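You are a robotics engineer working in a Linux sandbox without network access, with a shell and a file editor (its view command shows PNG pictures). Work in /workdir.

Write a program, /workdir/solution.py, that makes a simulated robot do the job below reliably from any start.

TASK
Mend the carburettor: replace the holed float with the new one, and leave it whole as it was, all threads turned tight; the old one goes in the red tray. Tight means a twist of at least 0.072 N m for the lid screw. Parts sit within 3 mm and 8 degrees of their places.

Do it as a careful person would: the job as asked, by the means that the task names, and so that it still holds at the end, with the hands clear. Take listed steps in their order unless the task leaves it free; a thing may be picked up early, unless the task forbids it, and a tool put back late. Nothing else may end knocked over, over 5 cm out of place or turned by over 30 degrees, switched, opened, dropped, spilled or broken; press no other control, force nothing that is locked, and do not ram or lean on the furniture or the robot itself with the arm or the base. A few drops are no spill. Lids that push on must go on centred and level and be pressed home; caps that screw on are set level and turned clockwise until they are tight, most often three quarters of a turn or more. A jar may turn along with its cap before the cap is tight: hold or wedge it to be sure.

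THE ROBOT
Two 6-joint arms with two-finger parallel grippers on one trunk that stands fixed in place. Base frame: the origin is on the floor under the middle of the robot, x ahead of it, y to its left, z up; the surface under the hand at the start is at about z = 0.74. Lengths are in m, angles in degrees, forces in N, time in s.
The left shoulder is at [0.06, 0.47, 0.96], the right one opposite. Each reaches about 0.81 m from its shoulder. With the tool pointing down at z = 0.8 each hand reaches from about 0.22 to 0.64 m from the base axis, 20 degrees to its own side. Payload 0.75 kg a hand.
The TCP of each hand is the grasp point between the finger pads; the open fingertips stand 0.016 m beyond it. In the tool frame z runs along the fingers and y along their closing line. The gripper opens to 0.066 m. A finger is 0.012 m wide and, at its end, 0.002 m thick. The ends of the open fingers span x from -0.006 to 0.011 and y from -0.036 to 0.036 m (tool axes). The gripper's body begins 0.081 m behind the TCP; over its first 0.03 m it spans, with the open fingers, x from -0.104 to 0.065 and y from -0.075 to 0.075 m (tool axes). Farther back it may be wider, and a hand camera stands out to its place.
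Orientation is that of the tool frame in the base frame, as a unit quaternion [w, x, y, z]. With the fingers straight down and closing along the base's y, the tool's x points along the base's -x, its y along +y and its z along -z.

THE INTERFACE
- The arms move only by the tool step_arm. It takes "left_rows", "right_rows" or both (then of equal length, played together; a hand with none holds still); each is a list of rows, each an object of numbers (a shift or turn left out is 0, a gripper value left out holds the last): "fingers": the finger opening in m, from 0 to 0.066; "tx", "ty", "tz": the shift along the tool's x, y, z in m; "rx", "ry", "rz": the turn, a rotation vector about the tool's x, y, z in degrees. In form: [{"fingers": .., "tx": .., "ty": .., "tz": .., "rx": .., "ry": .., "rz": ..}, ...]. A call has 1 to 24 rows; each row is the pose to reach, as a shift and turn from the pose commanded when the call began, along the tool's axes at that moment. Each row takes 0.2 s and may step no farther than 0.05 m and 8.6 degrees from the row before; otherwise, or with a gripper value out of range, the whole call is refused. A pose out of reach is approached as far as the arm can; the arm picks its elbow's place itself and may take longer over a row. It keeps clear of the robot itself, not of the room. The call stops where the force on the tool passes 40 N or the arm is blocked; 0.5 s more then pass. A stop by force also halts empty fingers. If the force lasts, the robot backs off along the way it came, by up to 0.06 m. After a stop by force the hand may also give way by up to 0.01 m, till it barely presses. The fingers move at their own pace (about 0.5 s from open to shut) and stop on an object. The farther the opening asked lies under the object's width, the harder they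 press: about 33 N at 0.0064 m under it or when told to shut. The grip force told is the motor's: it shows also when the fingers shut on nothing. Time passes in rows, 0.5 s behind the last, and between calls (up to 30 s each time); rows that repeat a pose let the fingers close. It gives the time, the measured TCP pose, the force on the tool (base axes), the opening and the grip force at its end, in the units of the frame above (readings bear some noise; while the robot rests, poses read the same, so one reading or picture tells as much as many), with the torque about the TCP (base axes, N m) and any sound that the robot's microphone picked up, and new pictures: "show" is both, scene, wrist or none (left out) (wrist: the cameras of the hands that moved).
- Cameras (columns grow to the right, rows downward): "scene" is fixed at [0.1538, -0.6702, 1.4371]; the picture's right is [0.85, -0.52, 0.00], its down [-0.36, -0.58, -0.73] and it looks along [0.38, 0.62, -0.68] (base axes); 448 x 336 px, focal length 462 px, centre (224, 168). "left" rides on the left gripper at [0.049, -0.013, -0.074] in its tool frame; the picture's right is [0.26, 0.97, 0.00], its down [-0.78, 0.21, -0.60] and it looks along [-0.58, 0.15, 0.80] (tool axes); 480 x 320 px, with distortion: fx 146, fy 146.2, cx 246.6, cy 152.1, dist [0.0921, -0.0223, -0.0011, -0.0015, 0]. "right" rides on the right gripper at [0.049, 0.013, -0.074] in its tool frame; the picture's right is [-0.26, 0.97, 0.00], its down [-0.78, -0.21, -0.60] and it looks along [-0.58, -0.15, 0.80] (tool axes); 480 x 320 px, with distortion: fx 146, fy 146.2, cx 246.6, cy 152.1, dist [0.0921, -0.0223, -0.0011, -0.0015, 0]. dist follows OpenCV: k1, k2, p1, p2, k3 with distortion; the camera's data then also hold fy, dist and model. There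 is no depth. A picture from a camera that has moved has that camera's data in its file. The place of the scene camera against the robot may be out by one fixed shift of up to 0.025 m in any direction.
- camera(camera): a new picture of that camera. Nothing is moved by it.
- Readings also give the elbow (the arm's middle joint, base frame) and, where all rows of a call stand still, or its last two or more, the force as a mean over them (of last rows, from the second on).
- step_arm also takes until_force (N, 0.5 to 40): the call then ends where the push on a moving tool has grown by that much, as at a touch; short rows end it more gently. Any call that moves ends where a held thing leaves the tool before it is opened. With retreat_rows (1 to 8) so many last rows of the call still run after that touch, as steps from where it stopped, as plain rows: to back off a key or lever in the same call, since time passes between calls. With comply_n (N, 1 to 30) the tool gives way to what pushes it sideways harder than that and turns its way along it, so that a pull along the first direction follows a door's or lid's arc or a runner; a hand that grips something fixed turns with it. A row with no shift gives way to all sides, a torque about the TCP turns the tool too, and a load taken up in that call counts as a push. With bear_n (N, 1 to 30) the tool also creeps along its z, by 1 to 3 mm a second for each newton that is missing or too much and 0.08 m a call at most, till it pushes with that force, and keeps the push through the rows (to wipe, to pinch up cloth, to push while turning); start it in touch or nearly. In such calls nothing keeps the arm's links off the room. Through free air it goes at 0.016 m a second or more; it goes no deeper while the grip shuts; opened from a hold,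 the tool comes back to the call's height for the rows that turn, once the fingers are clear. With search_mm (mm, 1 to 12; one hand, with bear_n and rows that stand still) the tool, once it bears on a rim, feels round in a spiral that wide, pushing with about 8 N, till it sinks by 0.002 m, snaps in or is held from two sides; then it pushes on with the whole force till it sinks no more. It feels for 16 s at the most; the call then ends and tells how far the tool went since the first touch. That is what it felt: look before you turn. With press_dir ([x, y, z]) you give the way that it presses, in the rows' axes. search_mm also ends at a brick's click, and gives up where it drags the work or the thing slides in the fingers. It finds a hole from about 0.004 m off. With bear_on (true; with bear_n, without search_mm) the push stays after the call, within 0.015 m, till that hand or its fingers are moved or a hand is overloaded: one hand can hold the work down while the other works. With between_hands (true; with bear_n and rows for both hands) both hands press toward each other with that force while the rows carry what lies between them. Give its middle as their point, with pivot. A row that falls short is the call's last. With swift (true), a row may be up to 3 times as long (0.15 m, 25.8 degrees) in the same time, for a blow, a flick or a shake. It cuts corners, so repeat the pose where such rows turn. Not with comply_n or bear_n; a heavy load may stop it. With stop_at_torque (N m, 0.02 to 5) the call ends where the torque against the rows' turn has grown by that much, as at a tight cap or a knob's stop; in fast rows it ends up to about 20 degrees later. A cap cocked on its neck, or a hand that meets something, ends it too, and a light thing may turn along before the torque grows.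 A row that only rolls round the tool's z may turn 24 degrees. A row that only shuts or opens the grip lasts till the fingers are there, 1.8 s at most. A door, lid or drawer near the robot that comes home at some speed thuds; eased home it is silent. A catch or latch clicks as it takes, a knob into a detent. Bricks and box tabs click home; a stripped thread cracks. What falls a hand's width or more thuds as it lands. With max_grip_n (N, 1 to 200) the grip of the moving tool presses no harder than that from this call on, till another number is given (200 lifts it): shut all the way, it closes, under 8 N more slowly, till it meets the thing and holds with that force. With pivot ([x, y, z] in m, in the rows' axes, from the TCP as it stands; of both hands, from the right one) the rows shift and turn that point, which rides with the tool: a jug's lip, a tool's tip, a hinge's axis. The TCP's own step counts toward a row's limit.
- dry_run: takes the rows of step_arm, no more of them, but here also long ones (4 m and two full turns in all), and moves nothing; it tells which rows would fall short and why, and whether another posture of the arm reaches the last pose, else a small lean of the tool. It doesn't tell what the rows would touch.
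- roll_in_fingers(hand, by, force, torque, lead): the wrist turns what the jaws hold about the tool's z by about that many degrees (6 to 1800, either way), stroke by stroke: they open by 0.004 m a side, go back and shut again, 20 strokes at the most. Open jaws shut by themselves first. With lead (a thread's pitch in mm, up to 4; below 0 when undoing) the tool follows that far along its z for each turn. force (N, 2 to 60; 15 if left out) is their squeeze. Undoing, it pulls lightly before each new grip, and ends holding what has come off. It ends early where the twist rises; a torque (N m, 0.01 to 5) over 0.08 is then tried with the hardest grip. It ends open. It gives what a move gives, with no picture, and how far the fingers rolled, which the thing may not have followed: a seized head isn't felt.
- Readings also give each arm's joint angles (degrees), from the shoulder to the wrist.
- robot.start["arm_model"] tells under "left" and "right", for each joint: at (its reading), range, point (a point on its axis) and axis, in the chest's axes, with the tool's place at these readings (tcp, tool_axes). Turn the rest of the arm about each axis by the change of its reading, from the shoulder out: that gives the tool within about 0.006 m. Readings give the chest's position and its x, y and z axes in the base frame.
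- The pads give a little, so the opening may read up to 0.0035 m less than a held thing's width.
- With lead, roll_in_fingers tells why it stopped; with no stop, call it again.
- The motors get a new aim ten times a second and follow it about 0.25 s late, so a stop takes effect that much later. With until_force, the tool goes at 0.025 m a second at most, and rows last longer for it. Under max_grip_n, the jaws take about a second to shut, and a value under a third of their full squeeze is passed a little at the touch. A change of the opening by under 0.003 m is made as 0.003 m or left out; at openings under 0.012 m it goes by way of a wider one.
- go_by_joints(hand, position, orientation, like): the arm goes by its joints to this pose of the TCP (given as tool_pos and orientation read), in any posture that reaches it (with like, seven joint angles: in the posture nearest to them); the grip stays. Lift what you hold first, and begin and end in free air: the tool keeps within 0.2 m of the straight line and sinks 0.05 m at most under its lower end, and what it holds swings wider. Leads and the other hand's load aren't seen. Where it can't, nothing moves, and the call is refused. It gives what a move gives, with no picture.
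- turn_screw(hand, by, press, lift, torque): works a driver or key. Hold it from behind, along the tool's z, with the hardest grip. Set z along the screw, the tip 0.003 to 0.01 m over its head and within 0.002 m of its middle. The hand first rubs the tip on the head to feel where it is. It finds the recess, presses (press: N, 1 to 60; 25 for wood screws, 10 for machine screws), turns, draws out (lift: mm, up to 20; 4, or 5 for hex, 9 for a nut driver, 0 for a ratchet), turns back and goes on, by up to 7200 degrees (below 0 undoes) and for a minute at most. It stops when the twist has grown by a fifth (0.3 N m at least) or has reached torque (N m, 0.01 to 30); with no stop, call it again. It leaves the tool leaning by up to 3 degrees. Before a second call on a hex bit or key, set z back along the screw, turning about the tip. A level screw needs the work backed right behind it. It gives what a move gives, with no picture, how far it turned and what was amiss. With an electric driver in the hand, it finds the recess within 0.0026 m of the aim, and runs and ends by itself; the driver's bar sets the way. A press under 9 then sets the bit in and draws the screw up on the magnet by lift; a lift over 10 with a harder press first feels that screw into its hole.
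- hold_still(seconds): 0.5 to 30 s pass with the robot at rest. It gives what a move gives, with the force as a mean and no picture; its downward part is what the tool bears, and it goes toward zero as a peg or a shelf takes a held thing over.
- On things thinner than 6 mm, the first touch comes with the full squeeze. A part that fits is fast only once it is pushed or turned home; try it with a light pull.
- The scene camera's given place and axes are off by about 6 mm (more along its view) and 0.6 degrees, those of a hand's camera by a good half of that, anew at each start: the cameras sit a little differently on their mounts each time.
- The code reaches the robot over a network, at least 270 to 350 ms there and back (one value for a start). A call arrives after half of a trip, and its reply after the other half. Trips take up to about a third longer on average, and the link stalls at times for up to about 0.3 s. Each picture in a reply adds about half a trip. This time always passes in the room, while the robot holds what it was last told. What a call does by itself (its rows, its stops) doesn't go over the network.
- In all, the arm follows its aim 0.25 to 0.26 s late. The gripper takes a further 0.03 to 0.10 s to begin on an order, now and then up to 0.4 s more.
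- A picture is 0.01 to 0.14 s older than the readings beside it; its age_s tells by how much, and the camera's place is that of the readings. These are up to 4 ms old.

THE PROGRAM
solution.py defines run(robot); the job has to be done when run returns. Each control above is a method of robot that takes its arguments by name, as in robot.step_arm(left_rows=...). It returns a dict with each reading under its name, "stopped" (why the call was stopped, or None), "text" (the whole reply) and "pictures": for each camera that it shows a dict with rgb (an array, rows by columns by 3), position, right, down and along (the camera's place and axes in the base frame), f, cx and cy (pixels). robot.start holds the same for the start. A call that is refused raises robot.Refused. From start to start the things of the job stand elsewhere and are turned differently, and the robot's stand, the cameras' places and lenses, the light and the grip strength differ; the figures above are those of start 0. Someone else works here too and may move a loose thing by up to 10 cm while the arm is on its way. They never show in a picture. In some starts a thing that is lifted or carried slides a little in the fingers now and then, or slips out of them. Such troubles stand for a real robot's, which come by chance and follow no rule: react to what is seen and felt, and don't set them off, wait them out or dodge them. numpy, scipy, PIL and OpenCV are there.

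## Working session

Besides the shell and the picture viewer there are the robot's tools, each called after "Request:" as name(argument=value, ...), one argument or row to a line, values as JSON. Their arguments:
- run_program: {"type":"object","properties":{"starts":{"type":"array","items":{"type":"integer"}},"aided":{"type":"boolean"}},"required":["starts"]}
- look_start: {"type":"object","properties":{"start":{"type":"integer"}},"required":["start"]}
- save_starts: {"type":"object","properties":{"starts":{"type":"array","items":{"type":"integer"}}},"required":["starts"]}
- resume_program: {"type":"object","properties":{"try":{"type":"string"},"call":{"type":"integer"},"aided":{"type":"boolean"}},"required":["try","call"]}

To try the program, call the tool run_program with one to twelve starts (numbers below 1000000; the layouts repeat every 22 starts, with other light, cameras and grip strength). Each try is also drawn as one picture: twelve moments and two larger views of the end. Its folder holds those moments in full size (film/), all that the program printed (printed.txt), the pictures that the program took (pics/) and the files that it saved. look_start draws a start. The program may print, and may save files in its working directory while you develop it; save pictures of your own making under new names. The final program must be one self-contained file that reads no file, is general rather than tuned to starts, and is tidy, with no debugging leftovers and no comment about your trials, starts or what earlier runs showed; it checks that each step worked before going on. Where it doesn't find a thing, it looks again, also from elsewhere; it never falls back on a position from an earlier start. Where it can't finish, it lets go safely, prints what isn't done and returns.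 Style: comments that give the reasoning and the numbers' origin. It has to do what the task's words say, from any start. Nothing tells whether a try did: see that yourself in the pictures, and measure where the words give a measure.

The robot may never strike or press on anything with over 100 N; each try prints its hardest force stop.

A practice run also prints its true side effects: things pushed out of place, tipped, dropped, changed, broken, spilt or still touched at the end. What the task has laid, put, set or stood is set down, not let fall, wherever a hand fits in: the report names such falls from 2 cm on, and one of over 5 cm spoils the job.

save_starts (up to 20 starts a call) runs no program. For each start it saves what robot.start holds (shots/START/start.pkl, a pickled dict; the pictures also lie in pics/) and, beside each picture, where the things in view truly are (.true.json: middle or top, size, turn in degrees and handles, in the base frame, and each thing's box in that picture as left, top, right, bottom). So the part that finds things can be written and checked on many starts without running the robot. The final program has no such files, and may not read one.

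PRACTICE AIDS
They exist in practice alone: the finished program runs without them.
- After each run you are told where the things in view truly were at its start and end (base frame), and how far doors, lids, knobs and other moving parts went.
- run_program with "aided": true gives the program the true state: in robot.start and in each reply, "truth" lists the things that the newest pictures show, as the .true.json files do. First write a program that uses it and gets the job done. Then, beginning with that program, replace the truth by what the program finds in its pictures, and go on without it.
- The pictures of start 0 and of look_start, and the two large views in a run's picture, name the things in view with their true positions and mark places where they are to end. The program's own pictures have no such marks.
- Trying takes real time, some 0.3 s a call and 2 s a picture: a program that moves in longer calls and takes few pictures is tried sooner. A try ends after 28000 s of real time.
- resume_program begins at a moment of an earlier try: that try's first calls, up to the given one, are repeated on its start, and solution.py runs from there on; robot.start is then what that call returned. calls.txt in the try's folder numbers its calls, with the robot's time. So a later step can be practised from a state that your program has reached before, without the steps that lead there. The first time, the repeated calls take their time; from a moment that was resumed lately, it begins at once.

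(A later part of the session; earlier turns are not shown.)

Request:
run_program(
  starts=[1,2,9,19],
  aided=true,
)

```text
start 1: the program ran to its end; ended at 1387 s after 677 calls; force stops 0; side effects: none; picture: runs/055_start1/film.png
truly, at the start (base frame, m): new float middle [0.557, 0.128, 0.766], turned -132.0 degrees; float chamber lid middle [0.483, -0.09, 0.821], turned -90.0 degrees; red tray top [0.468, 0.036, 0.744], turned 7.0 degrees; cross screwdriver middle [0.407, -0.251, 0.755], turned 80.0 degrees; screw block middle [0.483, -0.251, 0.746], turned -81.0 degrees; red tray middle [0.468, 0.036, 0.751], turned -173.0 degrees; finned head middle [0.398, -0.45, 0.755], turned -90.0 degrees; new barrel middle [0.556, -0.465, 0.778], turned -90.0 degrees; carburettor leaflet middle [0.752, -0.12, 0.873], turned -74.0 degrees
truly, at the end (base frame, m): new float middle [0.483, -0.09, 0.795], turned -172.0 degrees; float chamber lid middle [0.483, -0.09, 0.821], turned -92.0 degrees; holed float middle [0.47, 0.037, 0.77], turned -81.0 degrees; red tray top [0.468, 0.036, 0.744], turned 7.0 degrees; finned head middle [0.398, -0.45, 0.755], turned -90.0 degrees; cross screwdriver middle [0.407, -0.251, 0.755], turned 80.0 degrees; head nut middle [0.326, -0.56, 0.754], turned -90.0 degrees; head nut middle [0.326, -0.607, 0.754], turned -90.0 degrees; brass washer middle [0.378, -0.607, 0.757], turned -90.0 degrees; screw block middle [0.485, -0.251, 0.746], turned -82.0 degrees; head nut middle [0.326, -0.654, 0.754], turned -90.0 degrees; new piston middle [0.483, -0.575, 0.762], turned -90.0 degrees; brass washer middle [0.378, -0.654, 0.757], turned -90.0 degrees; new barrel middle [0.556, -0.465, 0.778], turned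 -90.0 degrees; head nut middle [0.326, -0.701, 0.754], turned -90.0 degrees; small parts board middle [0.353, -0.685, 0.751], turned -90.0 degrees
.  -1.1] true y55 t0
 525   1007  > wind right right screw -1 8
 528   1012   lowered 0.3 miss [0.7 0.  0.3] fz 2.2
 528   1012   straddle True [0.1 0.7 4. ]
 545   1052     wound 33.0 right screw est [  0.  -31.   66.3] y0 t0 ERR [0.  0.  0.3] true y123 t0
 561   1109  look r [ -0.3 -25.5 103.2] yaw 91 lean 0.4 101/104 True corr [0.3 0.  0.2] 0.2
 561   1109  lift -1.4 expected 0.0 right screw est [  0.  -31.   64.9] y0 t0 ERR [ 0.   0.  -1.1] true y115 t0
 561   1109     sw open 27 ok 27 xy [1.1 1.5] z [2.  2.1 2.3 2.5] tilt [0.6 1.1]
 561   1109     sw shut 27 ok 27 xy [1.1 1.5] z [1.8 2.1 2.2 2.3] tilt [0.6 0.8]
 561   1109  ===== 10 tighten the left screw
 565   1116  look r [  0.1  35.7 117.7] yaw 90 lean 0.3 157/170 True corr [-0.1  0.1  0.1] 0.1
 567   1118  look r [-1.3 32.8 96.3] yaw 90 lean 1.0 143/164 True corr [-0.1  0.3 -0.2] 0.1
 567   1118  lift 4.0 expected 3.5 left screw est [ 0.  31.  70.3] y0 t0 ERR [ 0.   0.  -0.7] true y3 t1
 567   1118  > wind right left screw -1 18
 572   1127   lowered -1.6 miss [ 0.3  0.3 -1.6] fz 6.8
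 572   1127   straddle True [0.4 0.4 2.1]
 597   1190   sw False 89 [1.3 4.5 7.6] 0.8 0.0138
 613   1226  look r [  0.9  35.2 105.2] yaw 90 lean 0.3 154/168 True corr [0.5 0.3 0.2] 0.2
 613   1226  lift 0.8 expected 0.4 left screw est [ 0.  31.  67.1] y0 t0 ERR [0.  0.  0.1] true y-118 t0
 613   1226  > wind right left screw -1 4
 619   1237   lowered -1.5 miss [ 1.5  0.4 -1.5] fz 6.4
 619   1237   straddle True [0.6 1.6 2.2]
 631   1263  look r [ -1.1  37.4 109.4] yaw 90 lean 0.8 164/178 True corr [0.  0.2 0.2] 0.3
 631   1263  lift 0.2 expected 0.1 left screw est [ 0.  31.  66.5] y0 t0 ERR [0.  0.  0.5] true y7 t0
 631   1263  > wind right left screw -1 8
 637   1273   lowered 0.3 miss [ 0.8 -0.1  0.3] fz 2.8
 637   1273   straddle True [0.  0.8 4. ]
 650   1305   sw False 88 [ 0.  -3.4  2.3] 1.2 0.0142
 655   1315     wound 33.6 left screw est [ 0.  31.  66.3] y0 t0 ERR [0.  0.  0.3] true y3 t0
 664   1351  sw False 88 [3.2 3.  6.1] 1.0 0.0134
 667   1362  sw False 88 [ 1.9 -1.7  2.1] 1.1 0.0136
 673   1376  look r [  0.8  35.9 107.8] yaw 90 lean 0.6 160/172 True corr [0.2 0.1 0.1] 0.2
 673   1376  lift 0.2 expected 0.0 left screw est [ 0.  31.  66.5] y0 t0 ERR [0.  0.  0.5] true y-1 t0
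 673   1376     sw open 40 ok 36 xy [1.6 2.4] z [1.8 2.  2.3 7.6] tilt [0.6 1.3]
 673   1376     sw shut 36 ok 34 xy [0.9 1.8] z [1.8 2.1 2.2 2.3] tilt [0.9 1.7]
 673   1376  DONE
 673   1376  > free_hand
 675   1380  > park right

start 2: the program ran to its end; ended at 586 s after 289 calls; force stops 0; side effects: none; picture: runs/055_start2/film.png
truly, at the start (base frame, m): new float middle [0.559, 0.199, 0.766], turned 70.0 degrees; float chamber lid middle [0.483, 0.06, 0.821], turned -90.0 degrees; red tray top [0.344, 0.134, 0.744], turned 107.0 degrees; cross screwdriver middle [0.376, -0.065, 0.755], turned 58.0 degrees; red tray middle [0.344, 0.134, 0.751], turned -73.0 degrees; finned head middle [0.398, -0.3, 0.755], turned -90.0 degrees
truly, at the end (base frame, m): new float middle [0.559, 0.199, 0.766], turned 70.0 degrees; float chamber lid middle [0.483, 0.06, 0.821], turned -90.0 degrees; lid screw middle [0.483, 0.091, 0.806], turned -90.0 degrees; lid screw middle [0.49, -0.071, 0.743], turned 142.0 degrees; red tray top [0.344, 0.134, 0.744], turned 107.0 degrees; head nut middle [0.326, -0.41, 0.754], turned -90.0 degrees; head nut middle [0.326, -0.457, 0.754], turned -90.0 degrees; brass washer middle [0.378, -0.41, 0.757], turned -90.0 degrees; head nut middle [0.326, -0.504, 0.754], turned -90.0 degrees; finned head middle [0.398, -0.3, 0.755], turned -90.0 degrees; head nut middle [0.326, -0.551, 0.754], turned -90.0 degrees; small parts board middle [0.353, -0.535, 0.751], turned -90.0 degrees; new piston middle [0.483, -0.425, 0.762], turned -90.0 degrees; piston pin middle [0.326, -0.62, 0.756], turned 23.0 degrees; needle bearing middle [0.378, -0.599, 0.759], turned 90.0 degrees; red tray middle [0.344, 0.134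, 0.751], turned -73.0 degrees
0139
 244    495   sw False -2 [ 4.8 -0.7 10.4] 5.1 0.0143
 248    501   look l [ -2.2 -33.3 111. ] yaw -90 lean 4.1 161/174 True corr [0.1 0.2 0.3] 0.1
 248    501   lift 3.4 expected 3.3 right screw est [  0.  -31.   69.7] y0 t0 ERR [ 0.  -0.  -0.3] true y146 t0
 254    513   lowered -1.6 miss [-1.2  0.5 -1.6] fz 13.3
 254    513   straddle True [-0.5  1.1  2.6]
 255    515   sw False -44 [-1.  -3.   2.6] 4.0 0.0136
 260    527   sw False -178 [ 4.4  0.1 10.8] 4.9 0.0139
 261    529   sw False -2 [ 5.3 -0.9 10.9] 5.1 0.0136
 265    535   look l [ -0.6 -35.3 111.4] yaw -90 lean 5.1 160/168 True corr [-0.  -0.1 -0.3] 0.0
 265    535   lift 4.0 expected 3.5 right screw est [  0.  -31.   70.3] y0 t0 ERR [ 0.  -0.   0.3] true y-56 t0
 270    546   lowered -1.9 miss [-1.3  1.  -1.8] fz 5.4
 270    546   straddle True [-1.1  1.3  2.3]
 278    563  look l [ -1.2 -33.   97.2] yaw -89 lean 3.6 164/181 True corr [ 0.2 -0.5  0. ] 0.1
 278    563  lift None expected 3.5 right screw est [  0.  -31.   66.3] y0 t0 ERR [  0.  -62.    0.3] true y-90 t0
 282    570  look l [ -1.8 -30.6  97.5] yaw -70 lean 3.8 193/204 True corr [ 0.4 -0.1 -0.1] 0.1
 282    570  lift None expected 3.5 right screw est [  0.  -31.   66.3] y0 t0 ERR [  0.  -62.    0.3] true y-90 t0
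 285    575  look l [ -1.8 -35.  106.8] yaw -109 lean 4.7 137/143 True corr [-0.3 -0.   0.1] 0.1
 285    575  lift None expected 3.5 right screw est [  0.  -31.   66.3] y0 t0 ERR [  0.  -62.    0.3] true y-90 t0
 285    575  FAILED Failure('the right screw cannot be seen in the lid')
 in run
    say('=====',k,step[0]); job.persist(*step[1:]); sw_stats()
                            ~~~~~~~~~~~^^^^^^^^^^^
  File "solution.py", line 1244, in persist
    return step(*arguments)
  File "solution.py", line 1593, in take_out
    self.unscrew(arm, screw)
    ~~~~~~~~~~~~^^^^^^^^^^^^
  File "solution.py", line 1585, in unscrew
    if self.draw_out(arm, screw):
       ~~~~~~~~~~~~~^^^^^^^^^^^^
  File "solution.py", line 1751, in w
    r=g(*a,**k); f(r,*a,**k); return r
  File "solution.py", line 1522, in draw_out
    self.stroke(arm, screw, 1, self.STROKE - 25)
    ~~~~~~~~~~~^^^^^^^^^^^^^^^^^^^^^^^^^^^^^^^^^
  File "solution.py", line 1508, in stroke
    self.inspect(arm, screw)
    ~~~~~~~~~~~~^^^^^^^^^^^^
  File "solution.py", line 1472, in inspect
    raise Failure(f"the {screw.name} cannot be seen in the lid")
<run_path>.Failure: the right screw cannot be seen in the lid

 285    575  > free_hand
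 287    579  > park left

start 9: the program ran to its end; ended at 1261 s after 613 calls; force stops 0; side effects: none; picture: runs/055_start9/film.png
truly, at the start (base frame, m): new float middle [0.572, -0.024, 0.766], turned 83.0 degrees; float chamber lid middle [0.533, -0.19, 0.821], turned -90.0 degrees; red tray top [0.475, -0.029, 0.744], turned -103.0 degrees; cross screwdriver middle [0.422, -0.289, 0.755], turned 73.0 degrees; red tray middle [0.475, -0.029, 0.751], turned 77.0 degrees; screw block middle [0.607, -0.324, 0.746], turned -87.0 degrees; finned head middle [0.448, -0.55, 0.755], turned -90.0 degrees
truly, at the end (base frame, m): new float middle [0.533, -0.19, 0.795], turned 73.0 degrees; float chamber lid middle [0.533, -0.19, 0.821], turned -91.0 degrees; holed float middle [0.477, -0.027, 0.77], turned -73.0 degrees; red tray top [0.475, -0.029, 0.744], turned -103.0 degrees; cross screwdriver middle [0.422, -0.289, 0.755], turned 73.0 degrees; finned head middle [0.448, -0.55, 0.755], turned -90.0 degrees; head nut middle [0.376, -0.66, 0.754], turned -90.0 degrees; head nut middle [0.376, -0.707, 0.754], turned -90.0 degrees; screw block middle [0.609, -0.323, 0.746], turned -88.0 degrees
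w 90 lean 0.6 102/104 True corr [-0.2 -0.   0. ] 0.1
 479    917  lift -1.2 expected 0.4 right screw est [  0.  -31.   65.1] y0 t0 ERR [ 0.   0.  -1.9] true y127 t0
 479    917  > wind right right screw -1 8
 483    924   lowered -2.0 miss [-1.4  0.7 -2. ] fz 2.8
 483    924   straddle True [ 0.7 -1.4  1.7]
 500    964     wound 32.8 right screw est [  0.  -31.   66.3] y0 t0 ERR [0.  0.  0.3] true y-106 t0
 516   1022  look r [  0.5 -28.2 101.4] yaw 90 lean 0.1 97/98 True corr [ 0.3 -0.2  0.1] 0.1
 516   1022  lift -0.8 expected 0.0 right screw est [  0.  -31.   65.5] y0 t0 ERR [ 0.   0.  -0.5] true y-111 t0
 516   1022     sw open 32 ok 32 xy [1.  1.5] z [1.5 1.8 2.  2.1] tilt [0.6 0.9]
 516   1022     sw shut 32 ok 31 xy [1.  1.9] z [1.4 1.7 1.8 2. ] tilt [0.7 1.1]
 516   1022  ===== 10 tighten the left screw
 520   1029  look r [  0.2  34.3 120.8] yaw 90 lean 0.2 160/163 True corr [ 0.1  0.  -0.3] 0.1
 522   1032  look r [-1.1 33.3 97.4] yaw 90 lean 0.5 154/160 True corr [ 0.1 -0.2  0. ] 0.0
 522   1032  lift 3.6 expected 3.5 left screw est [ 0.  31.  69.9] y0 t0 ERR [ 0.   0.  -0.1] true y31 t0
 522   1032  > wind right left screw -1 18
 524   1036   lowered -2.1 miss [-0.1 -0.8 -2.1] fz 8.1
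 524   1036   straddle True [-0.8 -0.1  1.6]
 527   1043   sw False 88 [-0.5 -3.3  2.1] 1.3 0.014
 536   1065   sw False 89 [ 0.4 -2.5  2. ] 0.6 0.014
 549   1096   sw False 89 [ 0.1 -2.5  2.2] 1.2 0.014
 552   1103   sw False 88 [ 0.1 -2.5  1.9] 1.0 0.014
 563   1130   sw False 89 [-1.  -2.4  2. ] 1.2 0.0137
 569   1141  look r [ -0.3  35.3 105.2] yaw 90 lean 0.4 162/166 True corr [ 0.7 -0.3  0.1] 0.1
 569   1141  lift 0.2 expected 0.4 left screw est [ 0.  31.  66.5] y0 t0 ERR [ 0.   0.  -0.5] true y-114 t0
 569   1141  > wind right left screw -1 8
 574   1149   lowered -1.3 miss [ 0.3 -0.7 -1.3] fz 2.9
 574   1149   straddle True [-0.7  0.3  2.4]
 589   1186   sw False 88 [-0.7 -2.6  2. ] 1.0 0.014
 592   1190     wound 33.1 left screw est [ 0.  31.  66.3] y0 t0 ERR [0.  0.  0.3] true y33 t0
 593   1194  sw False 88 [2.6 3.7 6. ] 0.6 0.0134
 609   1250  look r [  2.8  35.6 109.9] yaw 90 lean 0.7 167/170 True corr [ 0.5 -0.1 -0. ] 0.1
 609   1250  lift -0.2 expected 0.0 left screw est [ 0.  31.  66.1] y0 t0 ERR [0.  0.  0.1] true y20 t0
 609   1250     sw open 39 ok 32 xy [1.4 2.6] z [1.7 2.  2.1 6. ] tilt [0.8 1.5]
 609   1250     sw shut 32 ok 30 xy [1.  2.3] z [1.9 2.  2.2 2.8] tilt [0.8 1.8]
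 609   1250  DONE
 609   1250  > free_hand
 611   1255  > park right

start 19: the program ran to its end; ended at 1510 s after 715 calls; force stops 0; side effects: none; picture: runs/055_start19/film.png
truly, at the start (base frame, m): new float middle [0.476, 0.184, 0.766], turned -13.0 degrees; float chamber lid middle [0.433, 0.01, 0.821], turned -90.0 degrees; lid screw middle [0.433, 0.041, 0.806], turned -90.0 degrees; lid screw middle [0.433, -0.021, 0.806], turned -90.0 degrees; red tray top [0.36, 0.15, 0.744], turned 68.0 degrees; red tray middle [0.36, 0.15, 0.751], turned -112.0 degrees; cross screwdriver middle [0.343, -0.144, 0.755], turned 34.0 degrees; screw block middle [0.492, -0.153, 0.746], turned -118.0 degrees; finned head middle [0.348, -0.35, 0.755], turned -90.0 degrees
truly, at the end (base frame, m): float chamber lid middle [0.433, 0.01, 0.821], turned -92.0 degrees; lid screw middle [0.433, 0.041, 0.806], turned 7.0 degrees; lid screw middle [0.433, -0.021, 0.806], turned -120.0 degrees; holed float middle [0.361, 0.15, 0.77], turned -89.0 degrees; red tray top [0.36, 0.15, 0.744], turned 68.0 degrees; head nut middle [0.276, -0.46, 0.754], turned -90.0 degrees; brass washer middle [0.328, -0.46, 0.757], turned -90.0 degrees; finned head middle [0.348, -0.35, 0.755], turned -90.0 degrees; head nut middle [0.276, -0.507, 0.754], turned -90.0 degrees; brass washer middle [0.328, -0.507, 0.757], turned -90.0 degrees; head nut middle [0.276, -0.554, 0.754], turned -90.0 degrees; brass washer middle [0.328, -0.554, 0.757], turned -90.0 degrees; new piston middle [0.433, -0.475, 0.762], turned -90.0 degrees; head nut middle [0.276, -0.601, 0.754], turned -90.0 degrees; small parts board middle [0.303, -0.585, 0.751], turned -90.0 degrees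; brass washer middle [0.328, -0.601, 0.757], turned -90.0 degrees
t0 ERR [0.  0.  0.9] true y-121 t0
 607   1220     sw open 45 ok 32 xy [1.6 3.2] z [-2.2  2.   2.6  5.8] tilt [1.4 3.5]
 607   1220     sw shut 32 ok 31 xy [0.6 1.9] z [1.5 1.8 2.  2.8] tilt [0.4 0.9]
 607   1220  ===== 10 tighten the left screw
 607   1220  > park right
 612   1234  look l [ -1.   28.8 120.9] yaw -90 lean 0.4 103/114 True corr [-0.1  0.1  0.1] 0.2
 614   1237  look l [-0.5 28.5 99.7] yaw -90 lean 0.2 102/116 True corr [-0.1 -0.2  0.1] 0.1
 614   1237  lift 3.0 expected 3.5 left screw est [ 0.  31.  69.3] y0 t0 ERR [ 0.   0.  -0.7] true y21 t0
 614   1237  > wind left left screw -1 16
 615   1240   lowered -2.2 miss [-0.4  0.3 -2.2] fz 5.2
 615   1240   straddle True [-0.3  0.5  1.6]
 651   1341  look l [  1.4  26.9 105. ] yaw -91 lean 0.5 103/120 True corr [-0.  -0.   0.1] 0.2
 651   1341  lift -0.2 expected 0.3 left screw est [ 0.  31.  66.1] y0 t0 ERR [ 0.   0.  -0.9] true y129 t0
 651   1341  > wind left left screw -1 8
 656   1351   lowered -1.9 miss [-0.2 -0.3 -1.9] fz 2.0
 656   1351   straddle True [0.4 0.2 1.8]
 669   1389   sw False 87 [-1.  -3.2  5.6] 1.4 0.0144
 670   1391   sw False 1 [-2.4  2.7  1.8] 0.7 0.0137
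 674   1397   look l [  0.4  28.2 102.9] yaw -90 lean 0.5 107/116 True corr [-0.1  0.   0.1] 0.1
 674   1397   lift -0.6 expected 0.0 left screw est [ 0.  31.  65.7] y0 t0 ERR [ 0.   0.  -0.3] true y30 t0
 677   1404   lowered 1.1 miss [-0.2 -0.3  1.1] fz 0.3
 677   1404   straddle True [0.3 0.2 4.7]
 678   1406   sw False 44 [-2.   2.2  1.8] 0.6 0.0137
 683   1415     wound 33.2 left screw est [ 0.  31.  66.3] y0 t0 ERR [0.  0.  0.3] true y13 t0
 686   1428  sw False 88 [ 1.2 -1.8  4.5] 1.1 0.0137
 687   1430  sw False 1 [-1.8  2.   1.6] 0.4 0.0137
 691   1436  look l [  2.4  26.7 107.2] yaw -90 lean 0.8 109/122 True corr [-0.1 -0.1  0.2] 0.1
 691   1436  lift 0.0 expected 0.0 left screw est [ 0.  31.  66.3] y0 t0 ERR [0.  0.  0.3] true y12 t0
 696   1444  lowered -2.0 miss [ 0.4 -0.2 -2. ] fz 10.1
 696   1444  straddle True [ 0.2 -0.5  1.6]
 705   1484  sw False 89 [-2.5 -1.7  1.7] 0.7 0.0144
 711   1499  look l [ -0.4  27.8 102.7] yaw -90 lean 0.2 103/115 True corr [ 0.  -0.1  0.1] 0.1
 711   1499  lift -0.6 expected 0.0 left screw est [ 0.  31.  65.7] y0 t0 ERR [ 0.   0.  -0.3] true y7 t0
 711   1499     sw open 36 ok 30 xy [1.3 2.8] z [1.5 1.7 3.2 5.6] tilt [0.4 1.4]
 711   1499     sw shut 30 ok 24 xy [1.  4.1] z [1.5 1.8 2.  3. ] tilt [0.7 1.2]
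 711   1499  DONE
 711   1499  > free_hand
 713   1503  > park left
```

```bash
cd /workdir && cut -c1-170 runs/055_start2/printed.txt | head -150
```

```text
   0      0  ===== 0 find the carburettor and the parts
   0      0  > park left
   1      3  > calibrate right
   8     12   mount [-2.7 -1.5  1.4] 0.89
   9     12   carb False right [  0.   0. 740.] [0. 0. 0. 0. 0. 0.]
  11     16   carb False right [  0.   0. 740.] [0. 0. 0. 0. 0. 0.]
  13     20   carb True right [478.8  67.8 741.8] [ 0.1 -0.  -0.   1.6 -0.7 -1.7]
  15     24   look r [-10.1 -43.7 175.4] yaw 101 lean 21.1 142/146 True corr [0.6 0.5 0.1] 0.4
  18     30   look r [ -4.9 -47.4 149.5] yaw 51 lean 20.9 152/153 True corr [ 0.5 -0.  -0.2] 0.2
  21     35   look r [-21.1 -61.5 184.1] yaw 10 lean 16.8 136/138 True corr [ 0.2 -0.3 -0.1] 0.2
  23     39  look r [-39.1  20.6 208.1] yaw 56 lean 30.8 92/98 True corr [0.5 0.5 0.4] 0.2
  23     39  spot False red tray
  23     39  spot True new float est [ 75.9 139.3  26.1] y36 t0 ERR [-0.1  0.3  0.1] true y70 t0
  23     39  spot True screw block est [154.9 -44.2   5.3] y83 t0 ERR [-0.1 -0.2 -0.7] true y-97 t0
  25     43  look r [  18.7 -171.3  199.4] yaw 40 lean 6.5 63/64 True corr [-0.4 -0.1 -0.2] 0.0
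  25     43  spot False red tray
  25     43  spot False new float
  25     43  spot True screw block est [155.2 -45.5   5.2] y83 t0 ERR [ 0.2 -1.5 -0.8] true y-97 t0
  27     47  look r [-130.7  -27.   201.1] yaw 61 lean 6.3 71/73 True corr [-0.2  0.1 -0.1] 0.2
  27     47  spot True red tray est [-140.1   76.3   10.4] y-73 t0 ERR [-1.1  2.3 -0.6] true y-73 t0
  27     47  spot False new float
  27     47  spot False screw block
  27     47  ===== 1 take the right screw out
  27     47  > park right
  28     53  > calibrate left
  35     63   mount [ 4.4 -1.5 -4.3] 0.82
  36     63   carb True left [477.6  51.8 741.7] [-0.2  0.   0.   2.2  0.2 -0.2]
  38     68   look l [ 14.7   5.2 175.5] yaw -94 lean 9.9 136/159 True corr [-1.2 -1.1  1.3] 0.2
  41     73   look l [ 21.9  17.1 151.6] yaw -44 lean 8.8 164/174 True corr [ 0.2 -0.6 -0.2] 0.2
  44     79   look l [ 10.9  28.1 189.4] yaw -4 lean 5.6 143/155 True corr [0.4 0.4 0.5] 0.1
  47     86  look l [  0.5 -35.4 117.5] yaw -90 lean 5.1 155/160 True corr [ 0.1 -1.3  0.8] 0.3
  49     89  look l [ -2.7 -32.6  86.7] yaw -90 lean 3.5 165/189 True corr [ 0.1 -0.9  0.5] 0.1
  49     89  lift 0.0 expected 0.0 right screw est [  0.  -31.   66.3] y0 t0 ERR [ 0.  -0.   0.3] true y-90 t0
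  49     89  > wind left right screw 1 3
  54    110   sw False -87 [-9.5 -6.6 -4.5] 3.0 0.0143
  55    112   sw False 1 [-9.1 -6.4 -4.8] 3.2 0.015
  59    119   look l [ -1.8 -31.9 100.7] yaw -90 lean 3.3 170/181 True corr [-0.5 -0.2  0. ] 0.1
  59    119   lift 0.0 expected 0.3 right screw est [  0.  -31.   66.3] y0 t0 ERR [ 0.  -0.  -0.7] true y64 t0
  69    135   unsettled 10 [ 0.3 -0.3  5.7] [0.  0.2 0.1]
  70    138   lowered -1.7 miss [-0.2 -0.9 -1.8] fz 6.5
  70    138   straddle True [1.  0.1 2.5]
  71    140   sw False -44 [-1.1 -2.3  2.4] 3.7 0.0143
  74    148     wound 23.0 right screw est [  0.  -31.   66.3] y0 t0 ERR [ 0.  -0.  -0.7] true y151 t0
  74    148  > wind left right screw 1 9
  75    151   sw False -88 [-2.4  1.6  2.2] 2.8 0.0143
  76    153   sw False 0 [ 3.  -2.2  7. ] 4.5 0.0139
  80    159   look l [ -2.  -32.3  90.1] yaw -90 lean 3.2 162/183 True corr [-0.1 -0.7  0.6] 0.1
  80    159   lift 0.6 expected 0.2 right screw est [  0.  -31.   66.9] y0 t0 ERR [ 0.  -0.  -0.1] true y142 t0
  81    162   sw False -44 [-4.3  6.5  6.1] 1.7 0.0139
  86    174   sw False -88 [ 1.5 -2.1  2.5] 5.0 0.0139
  87    176   sw False -88 [ 5.7 -2.3  7.8] 5.4 0.0139
  91    183   look l [ -2.3 -31.8 100.6] yaw -90 lean 3.4 163/181 True corr [-0.5 -0.2 -0.7] 0.1
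  91    183   lift 0.6 expected 0.9 right screw est [  0.  -31.   66.9] y0 t0 ERR [ 0.  -0.  -0.1] true y-45 t0
  96    194   lowered 1.3 miss [ 0.9 -0.1  1.2] fz 1.6
  96    194   straddle True [ 0.2 -0.9  5.4]
  99    201   sw False -88 [-2.4  2.1  3.7] 2.9 0.0146
 100    203   sw False 0 [ 2.  -1.8  7.4] 4.5 0.0133
 104    209   look l [ -0.1 -35.   98.8] yaw -90 lean 4.7 165/176 True corr [-0.2  0.2 -1.3] 0.1
 104    209   lift 1.2 expected 0.8 right screw est [  0.  -31.   67.5] y0 t0 ERR [ 0.  -0.  -0.5] true y42 t0
 111    221   lowered -2.5 miss [-1.1  0.7 -2.4] fz 5.2
 111    221   straddle True [-0.7  1.1  1.7]
 112    223   sw False -44 [-2.4  1.6  2. ] 2.7 0.0143
 117    236   sw False -88 [-4.9 -0.8  2.2] 3.0 0.0139
 118    238   sw False 0 [ 2.4 -2.9  7.5] 4.7 0.0139
 122    244   look l [ -0.8 -33.1 103.9] yaw -90 lean 3.8 163/177 True corr [-0.1 -0.3  0.7] 0.1
 122    244   lift 1.2 expected 1.5 right screw est [  0.  -31.   67.5] y0 t0 ERR [ 0.  -0.  -0.5] true y-158 t0
 132    262   unsettled 10 [ 2.7 -2.6 17.9] [ 0.7  0.8 -0.1]
 133    266   lowered -2.1 miss [ 0.1  0.2 -2.1] fz 11.8
 133    266   straddle True [-0.1 -0.2  2.1]
 134    268   sw False -44 [-4.1 -4.7  2.2] 3.9 0.0143
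 135    270   sw False 0 [-2.  -5.3  2.2] 4.3 0.0143
 136    271   sw False 0 [-1.5 -5.7  2.2] 4.4 0.015
 140    279   look l [ -3.1 -30.9  92.5] yaw -90 lean 2.8 170/192 True corr [ 0.1 -0.1  0.7] 0.1
 140    279   lift 1.4 expected 1.2 right screw est [  0.  -31.   67.7] y0 t0 ERR [ 0.  -0.  -0.3] true y-157 t0
 141    282   sw False -44 [-3.1  6.6  7.1] 1.8 0.0143
 146    294   sw False -178 [ 6.9 -3.2  8.6] 5.5 0.0143
 147    296   sw False -2 [2.8 1.3 7.7] 4.3 0.0139
 151    303   look l [  0.2 -32.4 105.3] yaw -90 lean 3.9 170/173 True corr [-0.3 -0.   0.1] 0.1
 151    303   lift 1.8 expected 1.7 right screw est [  0.  -31.   68.1] y0 t0 ERR [ 0.  -0.   0.1] true y8 t0
 161    318   unsettled 10 [ 0.7 -1.7  5.9] [ 0.4  0.5 -0. ]
 163    323   lowered 0.3 miss [ 1.7 -1.5  0.1] fz -1.6
 163    323   straddle True [ 1.6 -1.8  4.4]
 164    325   sw False -44 [ 1.  -5.   8.1] 4.5 0.0143
 165    327   sw False 0 [-2.6  2.1  3.1] 2.4 0.0153
 173    344  look l [ -0.7 -31.7 100.8] yaw -90 lean 3.5 157/182 True corr [-0.  -0.2  1.5] 0.1
 173    344  lift 1.8 expected 2.1 right screw est [  0.  -31.   68.1] y0 t0 ERR [ 0.  -0.  -0.9] true y-179 t0
 173    344  > wind left right screw 1 12
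 177    355   lowered 0.5 miss [ 0.4 -1.3  0.4] fz 1.2
 177    355   straddle True [ 1.4 -0.5  4.7]
 178    357   sw False -44 [ 2.  -3.3  8.9] 4.8 0.0139
 179    359   sw False 0 [-1.7  1.9  2.6] 3.3 0.0143
 183    365   look l [  2.2 -34.5 109. ] yaw -90 lean 5.1 165/168 True corr [-0.   0.   0.1] 0.1
 183    365   lift 2.2 expected 1.8 right screw est [  0.  -31.   68.5] y0 t0 ERR [ 0.  -0.  -0.5] true y-179 t0
 186    372   lowered -1.6 miss [-1.2 -0.1 -1.5] fz 7.1
 186    372   straddle True [0.1 1.1 2.6]
 191    384   sw False -178 [ 2.8 -1.3  9. ] 4.1 0.0139
 194    391   sw False -92 [ -3.5 -11.1   6.5] 5.3 0.0139
 195    393   sw False -1 [8.5 2.  9.9] 6.4 0.0139
 199    400   look l [  1.2 -33.7 112.3] yaw -90 lean 5.1 158/164 True corr [ 0.1 -0.2 -0. ] 0.1
 199    400   lift 2.8 expected 2.7 right screw est [  0.  -31.   69.1] y0 t0 ERR [ 0.  -0.   0.1] true y82 t0
 206    413   lowered -1.8 miss [-0.1 -0.1 -1.8] fz 5.7
 206    413   straddle True [ 0.2 -0.1  2.4]
 207    415   sw False -44 [ 2.8 -3.7  9.2] 4.9 0.0143
 208    417   sw False 0 [ 1.4 -2.1  8.9] 4.4 0.0133
 211    424   sw False -88 [ 1.4 -4.5  9.6] 4.9 0.0133
 212    426   sw False 0 [-2.6  1.1  2.5] 3.0 0.0139
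 216    433   look l [  0.6 -34.2 109.6] yaw -90 lean 4.5 158/164 True corr [-0.3 -0.   0.1] 0.1
 216    433   lift 2.6 expected 3.0 right screw est [  0.  -31.   68.9] y0 t0 ERR [ 0.  -0.  -0.1] true y149 t0
 219    440   lowered -1.7 miss [ 0.1 -0.2 -1.7] fz 3.5
 219    440   straddle True [ 0.3 -0.2  2.5]
 224    453   sw False -178 [ 6.8 -2.8  9.8] 5.8 0.0139
 225    455   sw False -2 [ 7.8 -3.7 10.1] 6.0 0.0139
 229    462   look l [  0.1 -33.3 108.6] yaw -90 lean 4.8 161/174 True corr [-0.1  0.2  0.4] 0.1
 229    462   lift 2.8 expected 2.9 right screw est [  0.  -31.   69.1] y0 t0 ERR [ 0.  -0.  -0.9] true y-70 t0
 235    473   lowered -1.2 miss [-1.7  1.3 -1.1] fz 1.3
 235    473   straddle True [-1.2  1.6  3. ]
 236    475   sw False -44 [ 3.2 -5.4  9.9] 5.5 0.0143
 243    493   sw False -177 [ 6.5 -4.  10.5] 5.9 0.0139
 244    495   sw False -2 [ 4.8 -0.7 10.4] 5.1 0.0143
 248    501   look l [ -2.2 -33.3 111. ] yaw -90 lean 4.1 161/174 True corr [0.1 0.2 0.3] 0.1
 248    501   lift 3.4 expected 3.3 right screw est [  0.  -31.   69.7] y0 t0 ERR [ 0.  -0.  -0.3] true y146 t0
 254    513   lowered -1.6 miss [-1.2  0.5 -1.6] fz 13.3
 254    513   straddle True [-0.5  1.1  2.6]
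 255    515   sw False -44 [-1.  -3.   2.6] 4.0 0.0136
 260    527   sw False -178 [ 4.4  0.1 10.8] 4.9 0.0139
 261    529   sw False -2 [ 5.3 -0.9 10.9] 5.1 0.0136
 265    535   look l [ -0.6 -35.3 111.4] yaw -90 lean 5.1 160/168 True corr [-0.  -0.1 -0.3] 0.0
 265    535   lift 4.0 expected 3.5 right screw est [  0.  -31.   70.3] y0 t0 ERR [ 0.  -0.   0.3] true y-56 t0
 270    546   lowered -1.9 miss [-1.3  1.  -1.8] fz 5.4
 270    546   straddle True [-1.1  1.3  2.3]
 278    563  look l [ -1.2 -33.   97.2] yaw -89 lean 3.6 164/181 True corr [ 0.2 -0.5  0. ] 0.1
 278    563  lift None expected 3.5 right screw est [  0.  -31.   66.3] y0 t0 ERR [  0.  -62.    0.3] true y-90 t0
 282    570  look l [ -1.8 -30.6  97.5] yaw -70 lean 3.8 193/204 True corr [ 0.4 -0.1 -0.1] 0.1
 282    570  lift None expected 3.5 right screw est [  0.  -31.   66.3] y0 t0 ERR [  0.  -62.    0.3] true y-90 t0
 285    575  look l [ -1.8 -35.  106.8] yaw -109 lean 4.7 137/143 True corr [-0.3 -0.   0.1] 0.1
 285    575  lift None expected 3.5 right screw est [  0.  -31.   66.3] y0 t0 ERR [  0.  -62.    0.3] true y-90 t0
 285    575  FAILED Failure('the right screw cannot be seen in the lid')
 in run
    say('=====',k,step[0]); job.persist(*step[1:]); sw_stats()
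                            ~~~~~~~~~~~^^^^^^^^^^^
  File "solution.py", line 1244, in persist
    return step(*arguments)
  File "solution.py", line 1593, in take_out
    self.unscrew(arm, screw)
    ~~~~~~~~~~~~^^^^^^^^^^^^
  File "solution.py", line 1585, in unscrew
    if self.draw_out(arm, screw):
       ~~~~~~~~~~~~~^^^^^^^^^^^^
  File "solution.py", line 1751, in w
    r=g(*a,**k); f(r,*a,**k); return r
```

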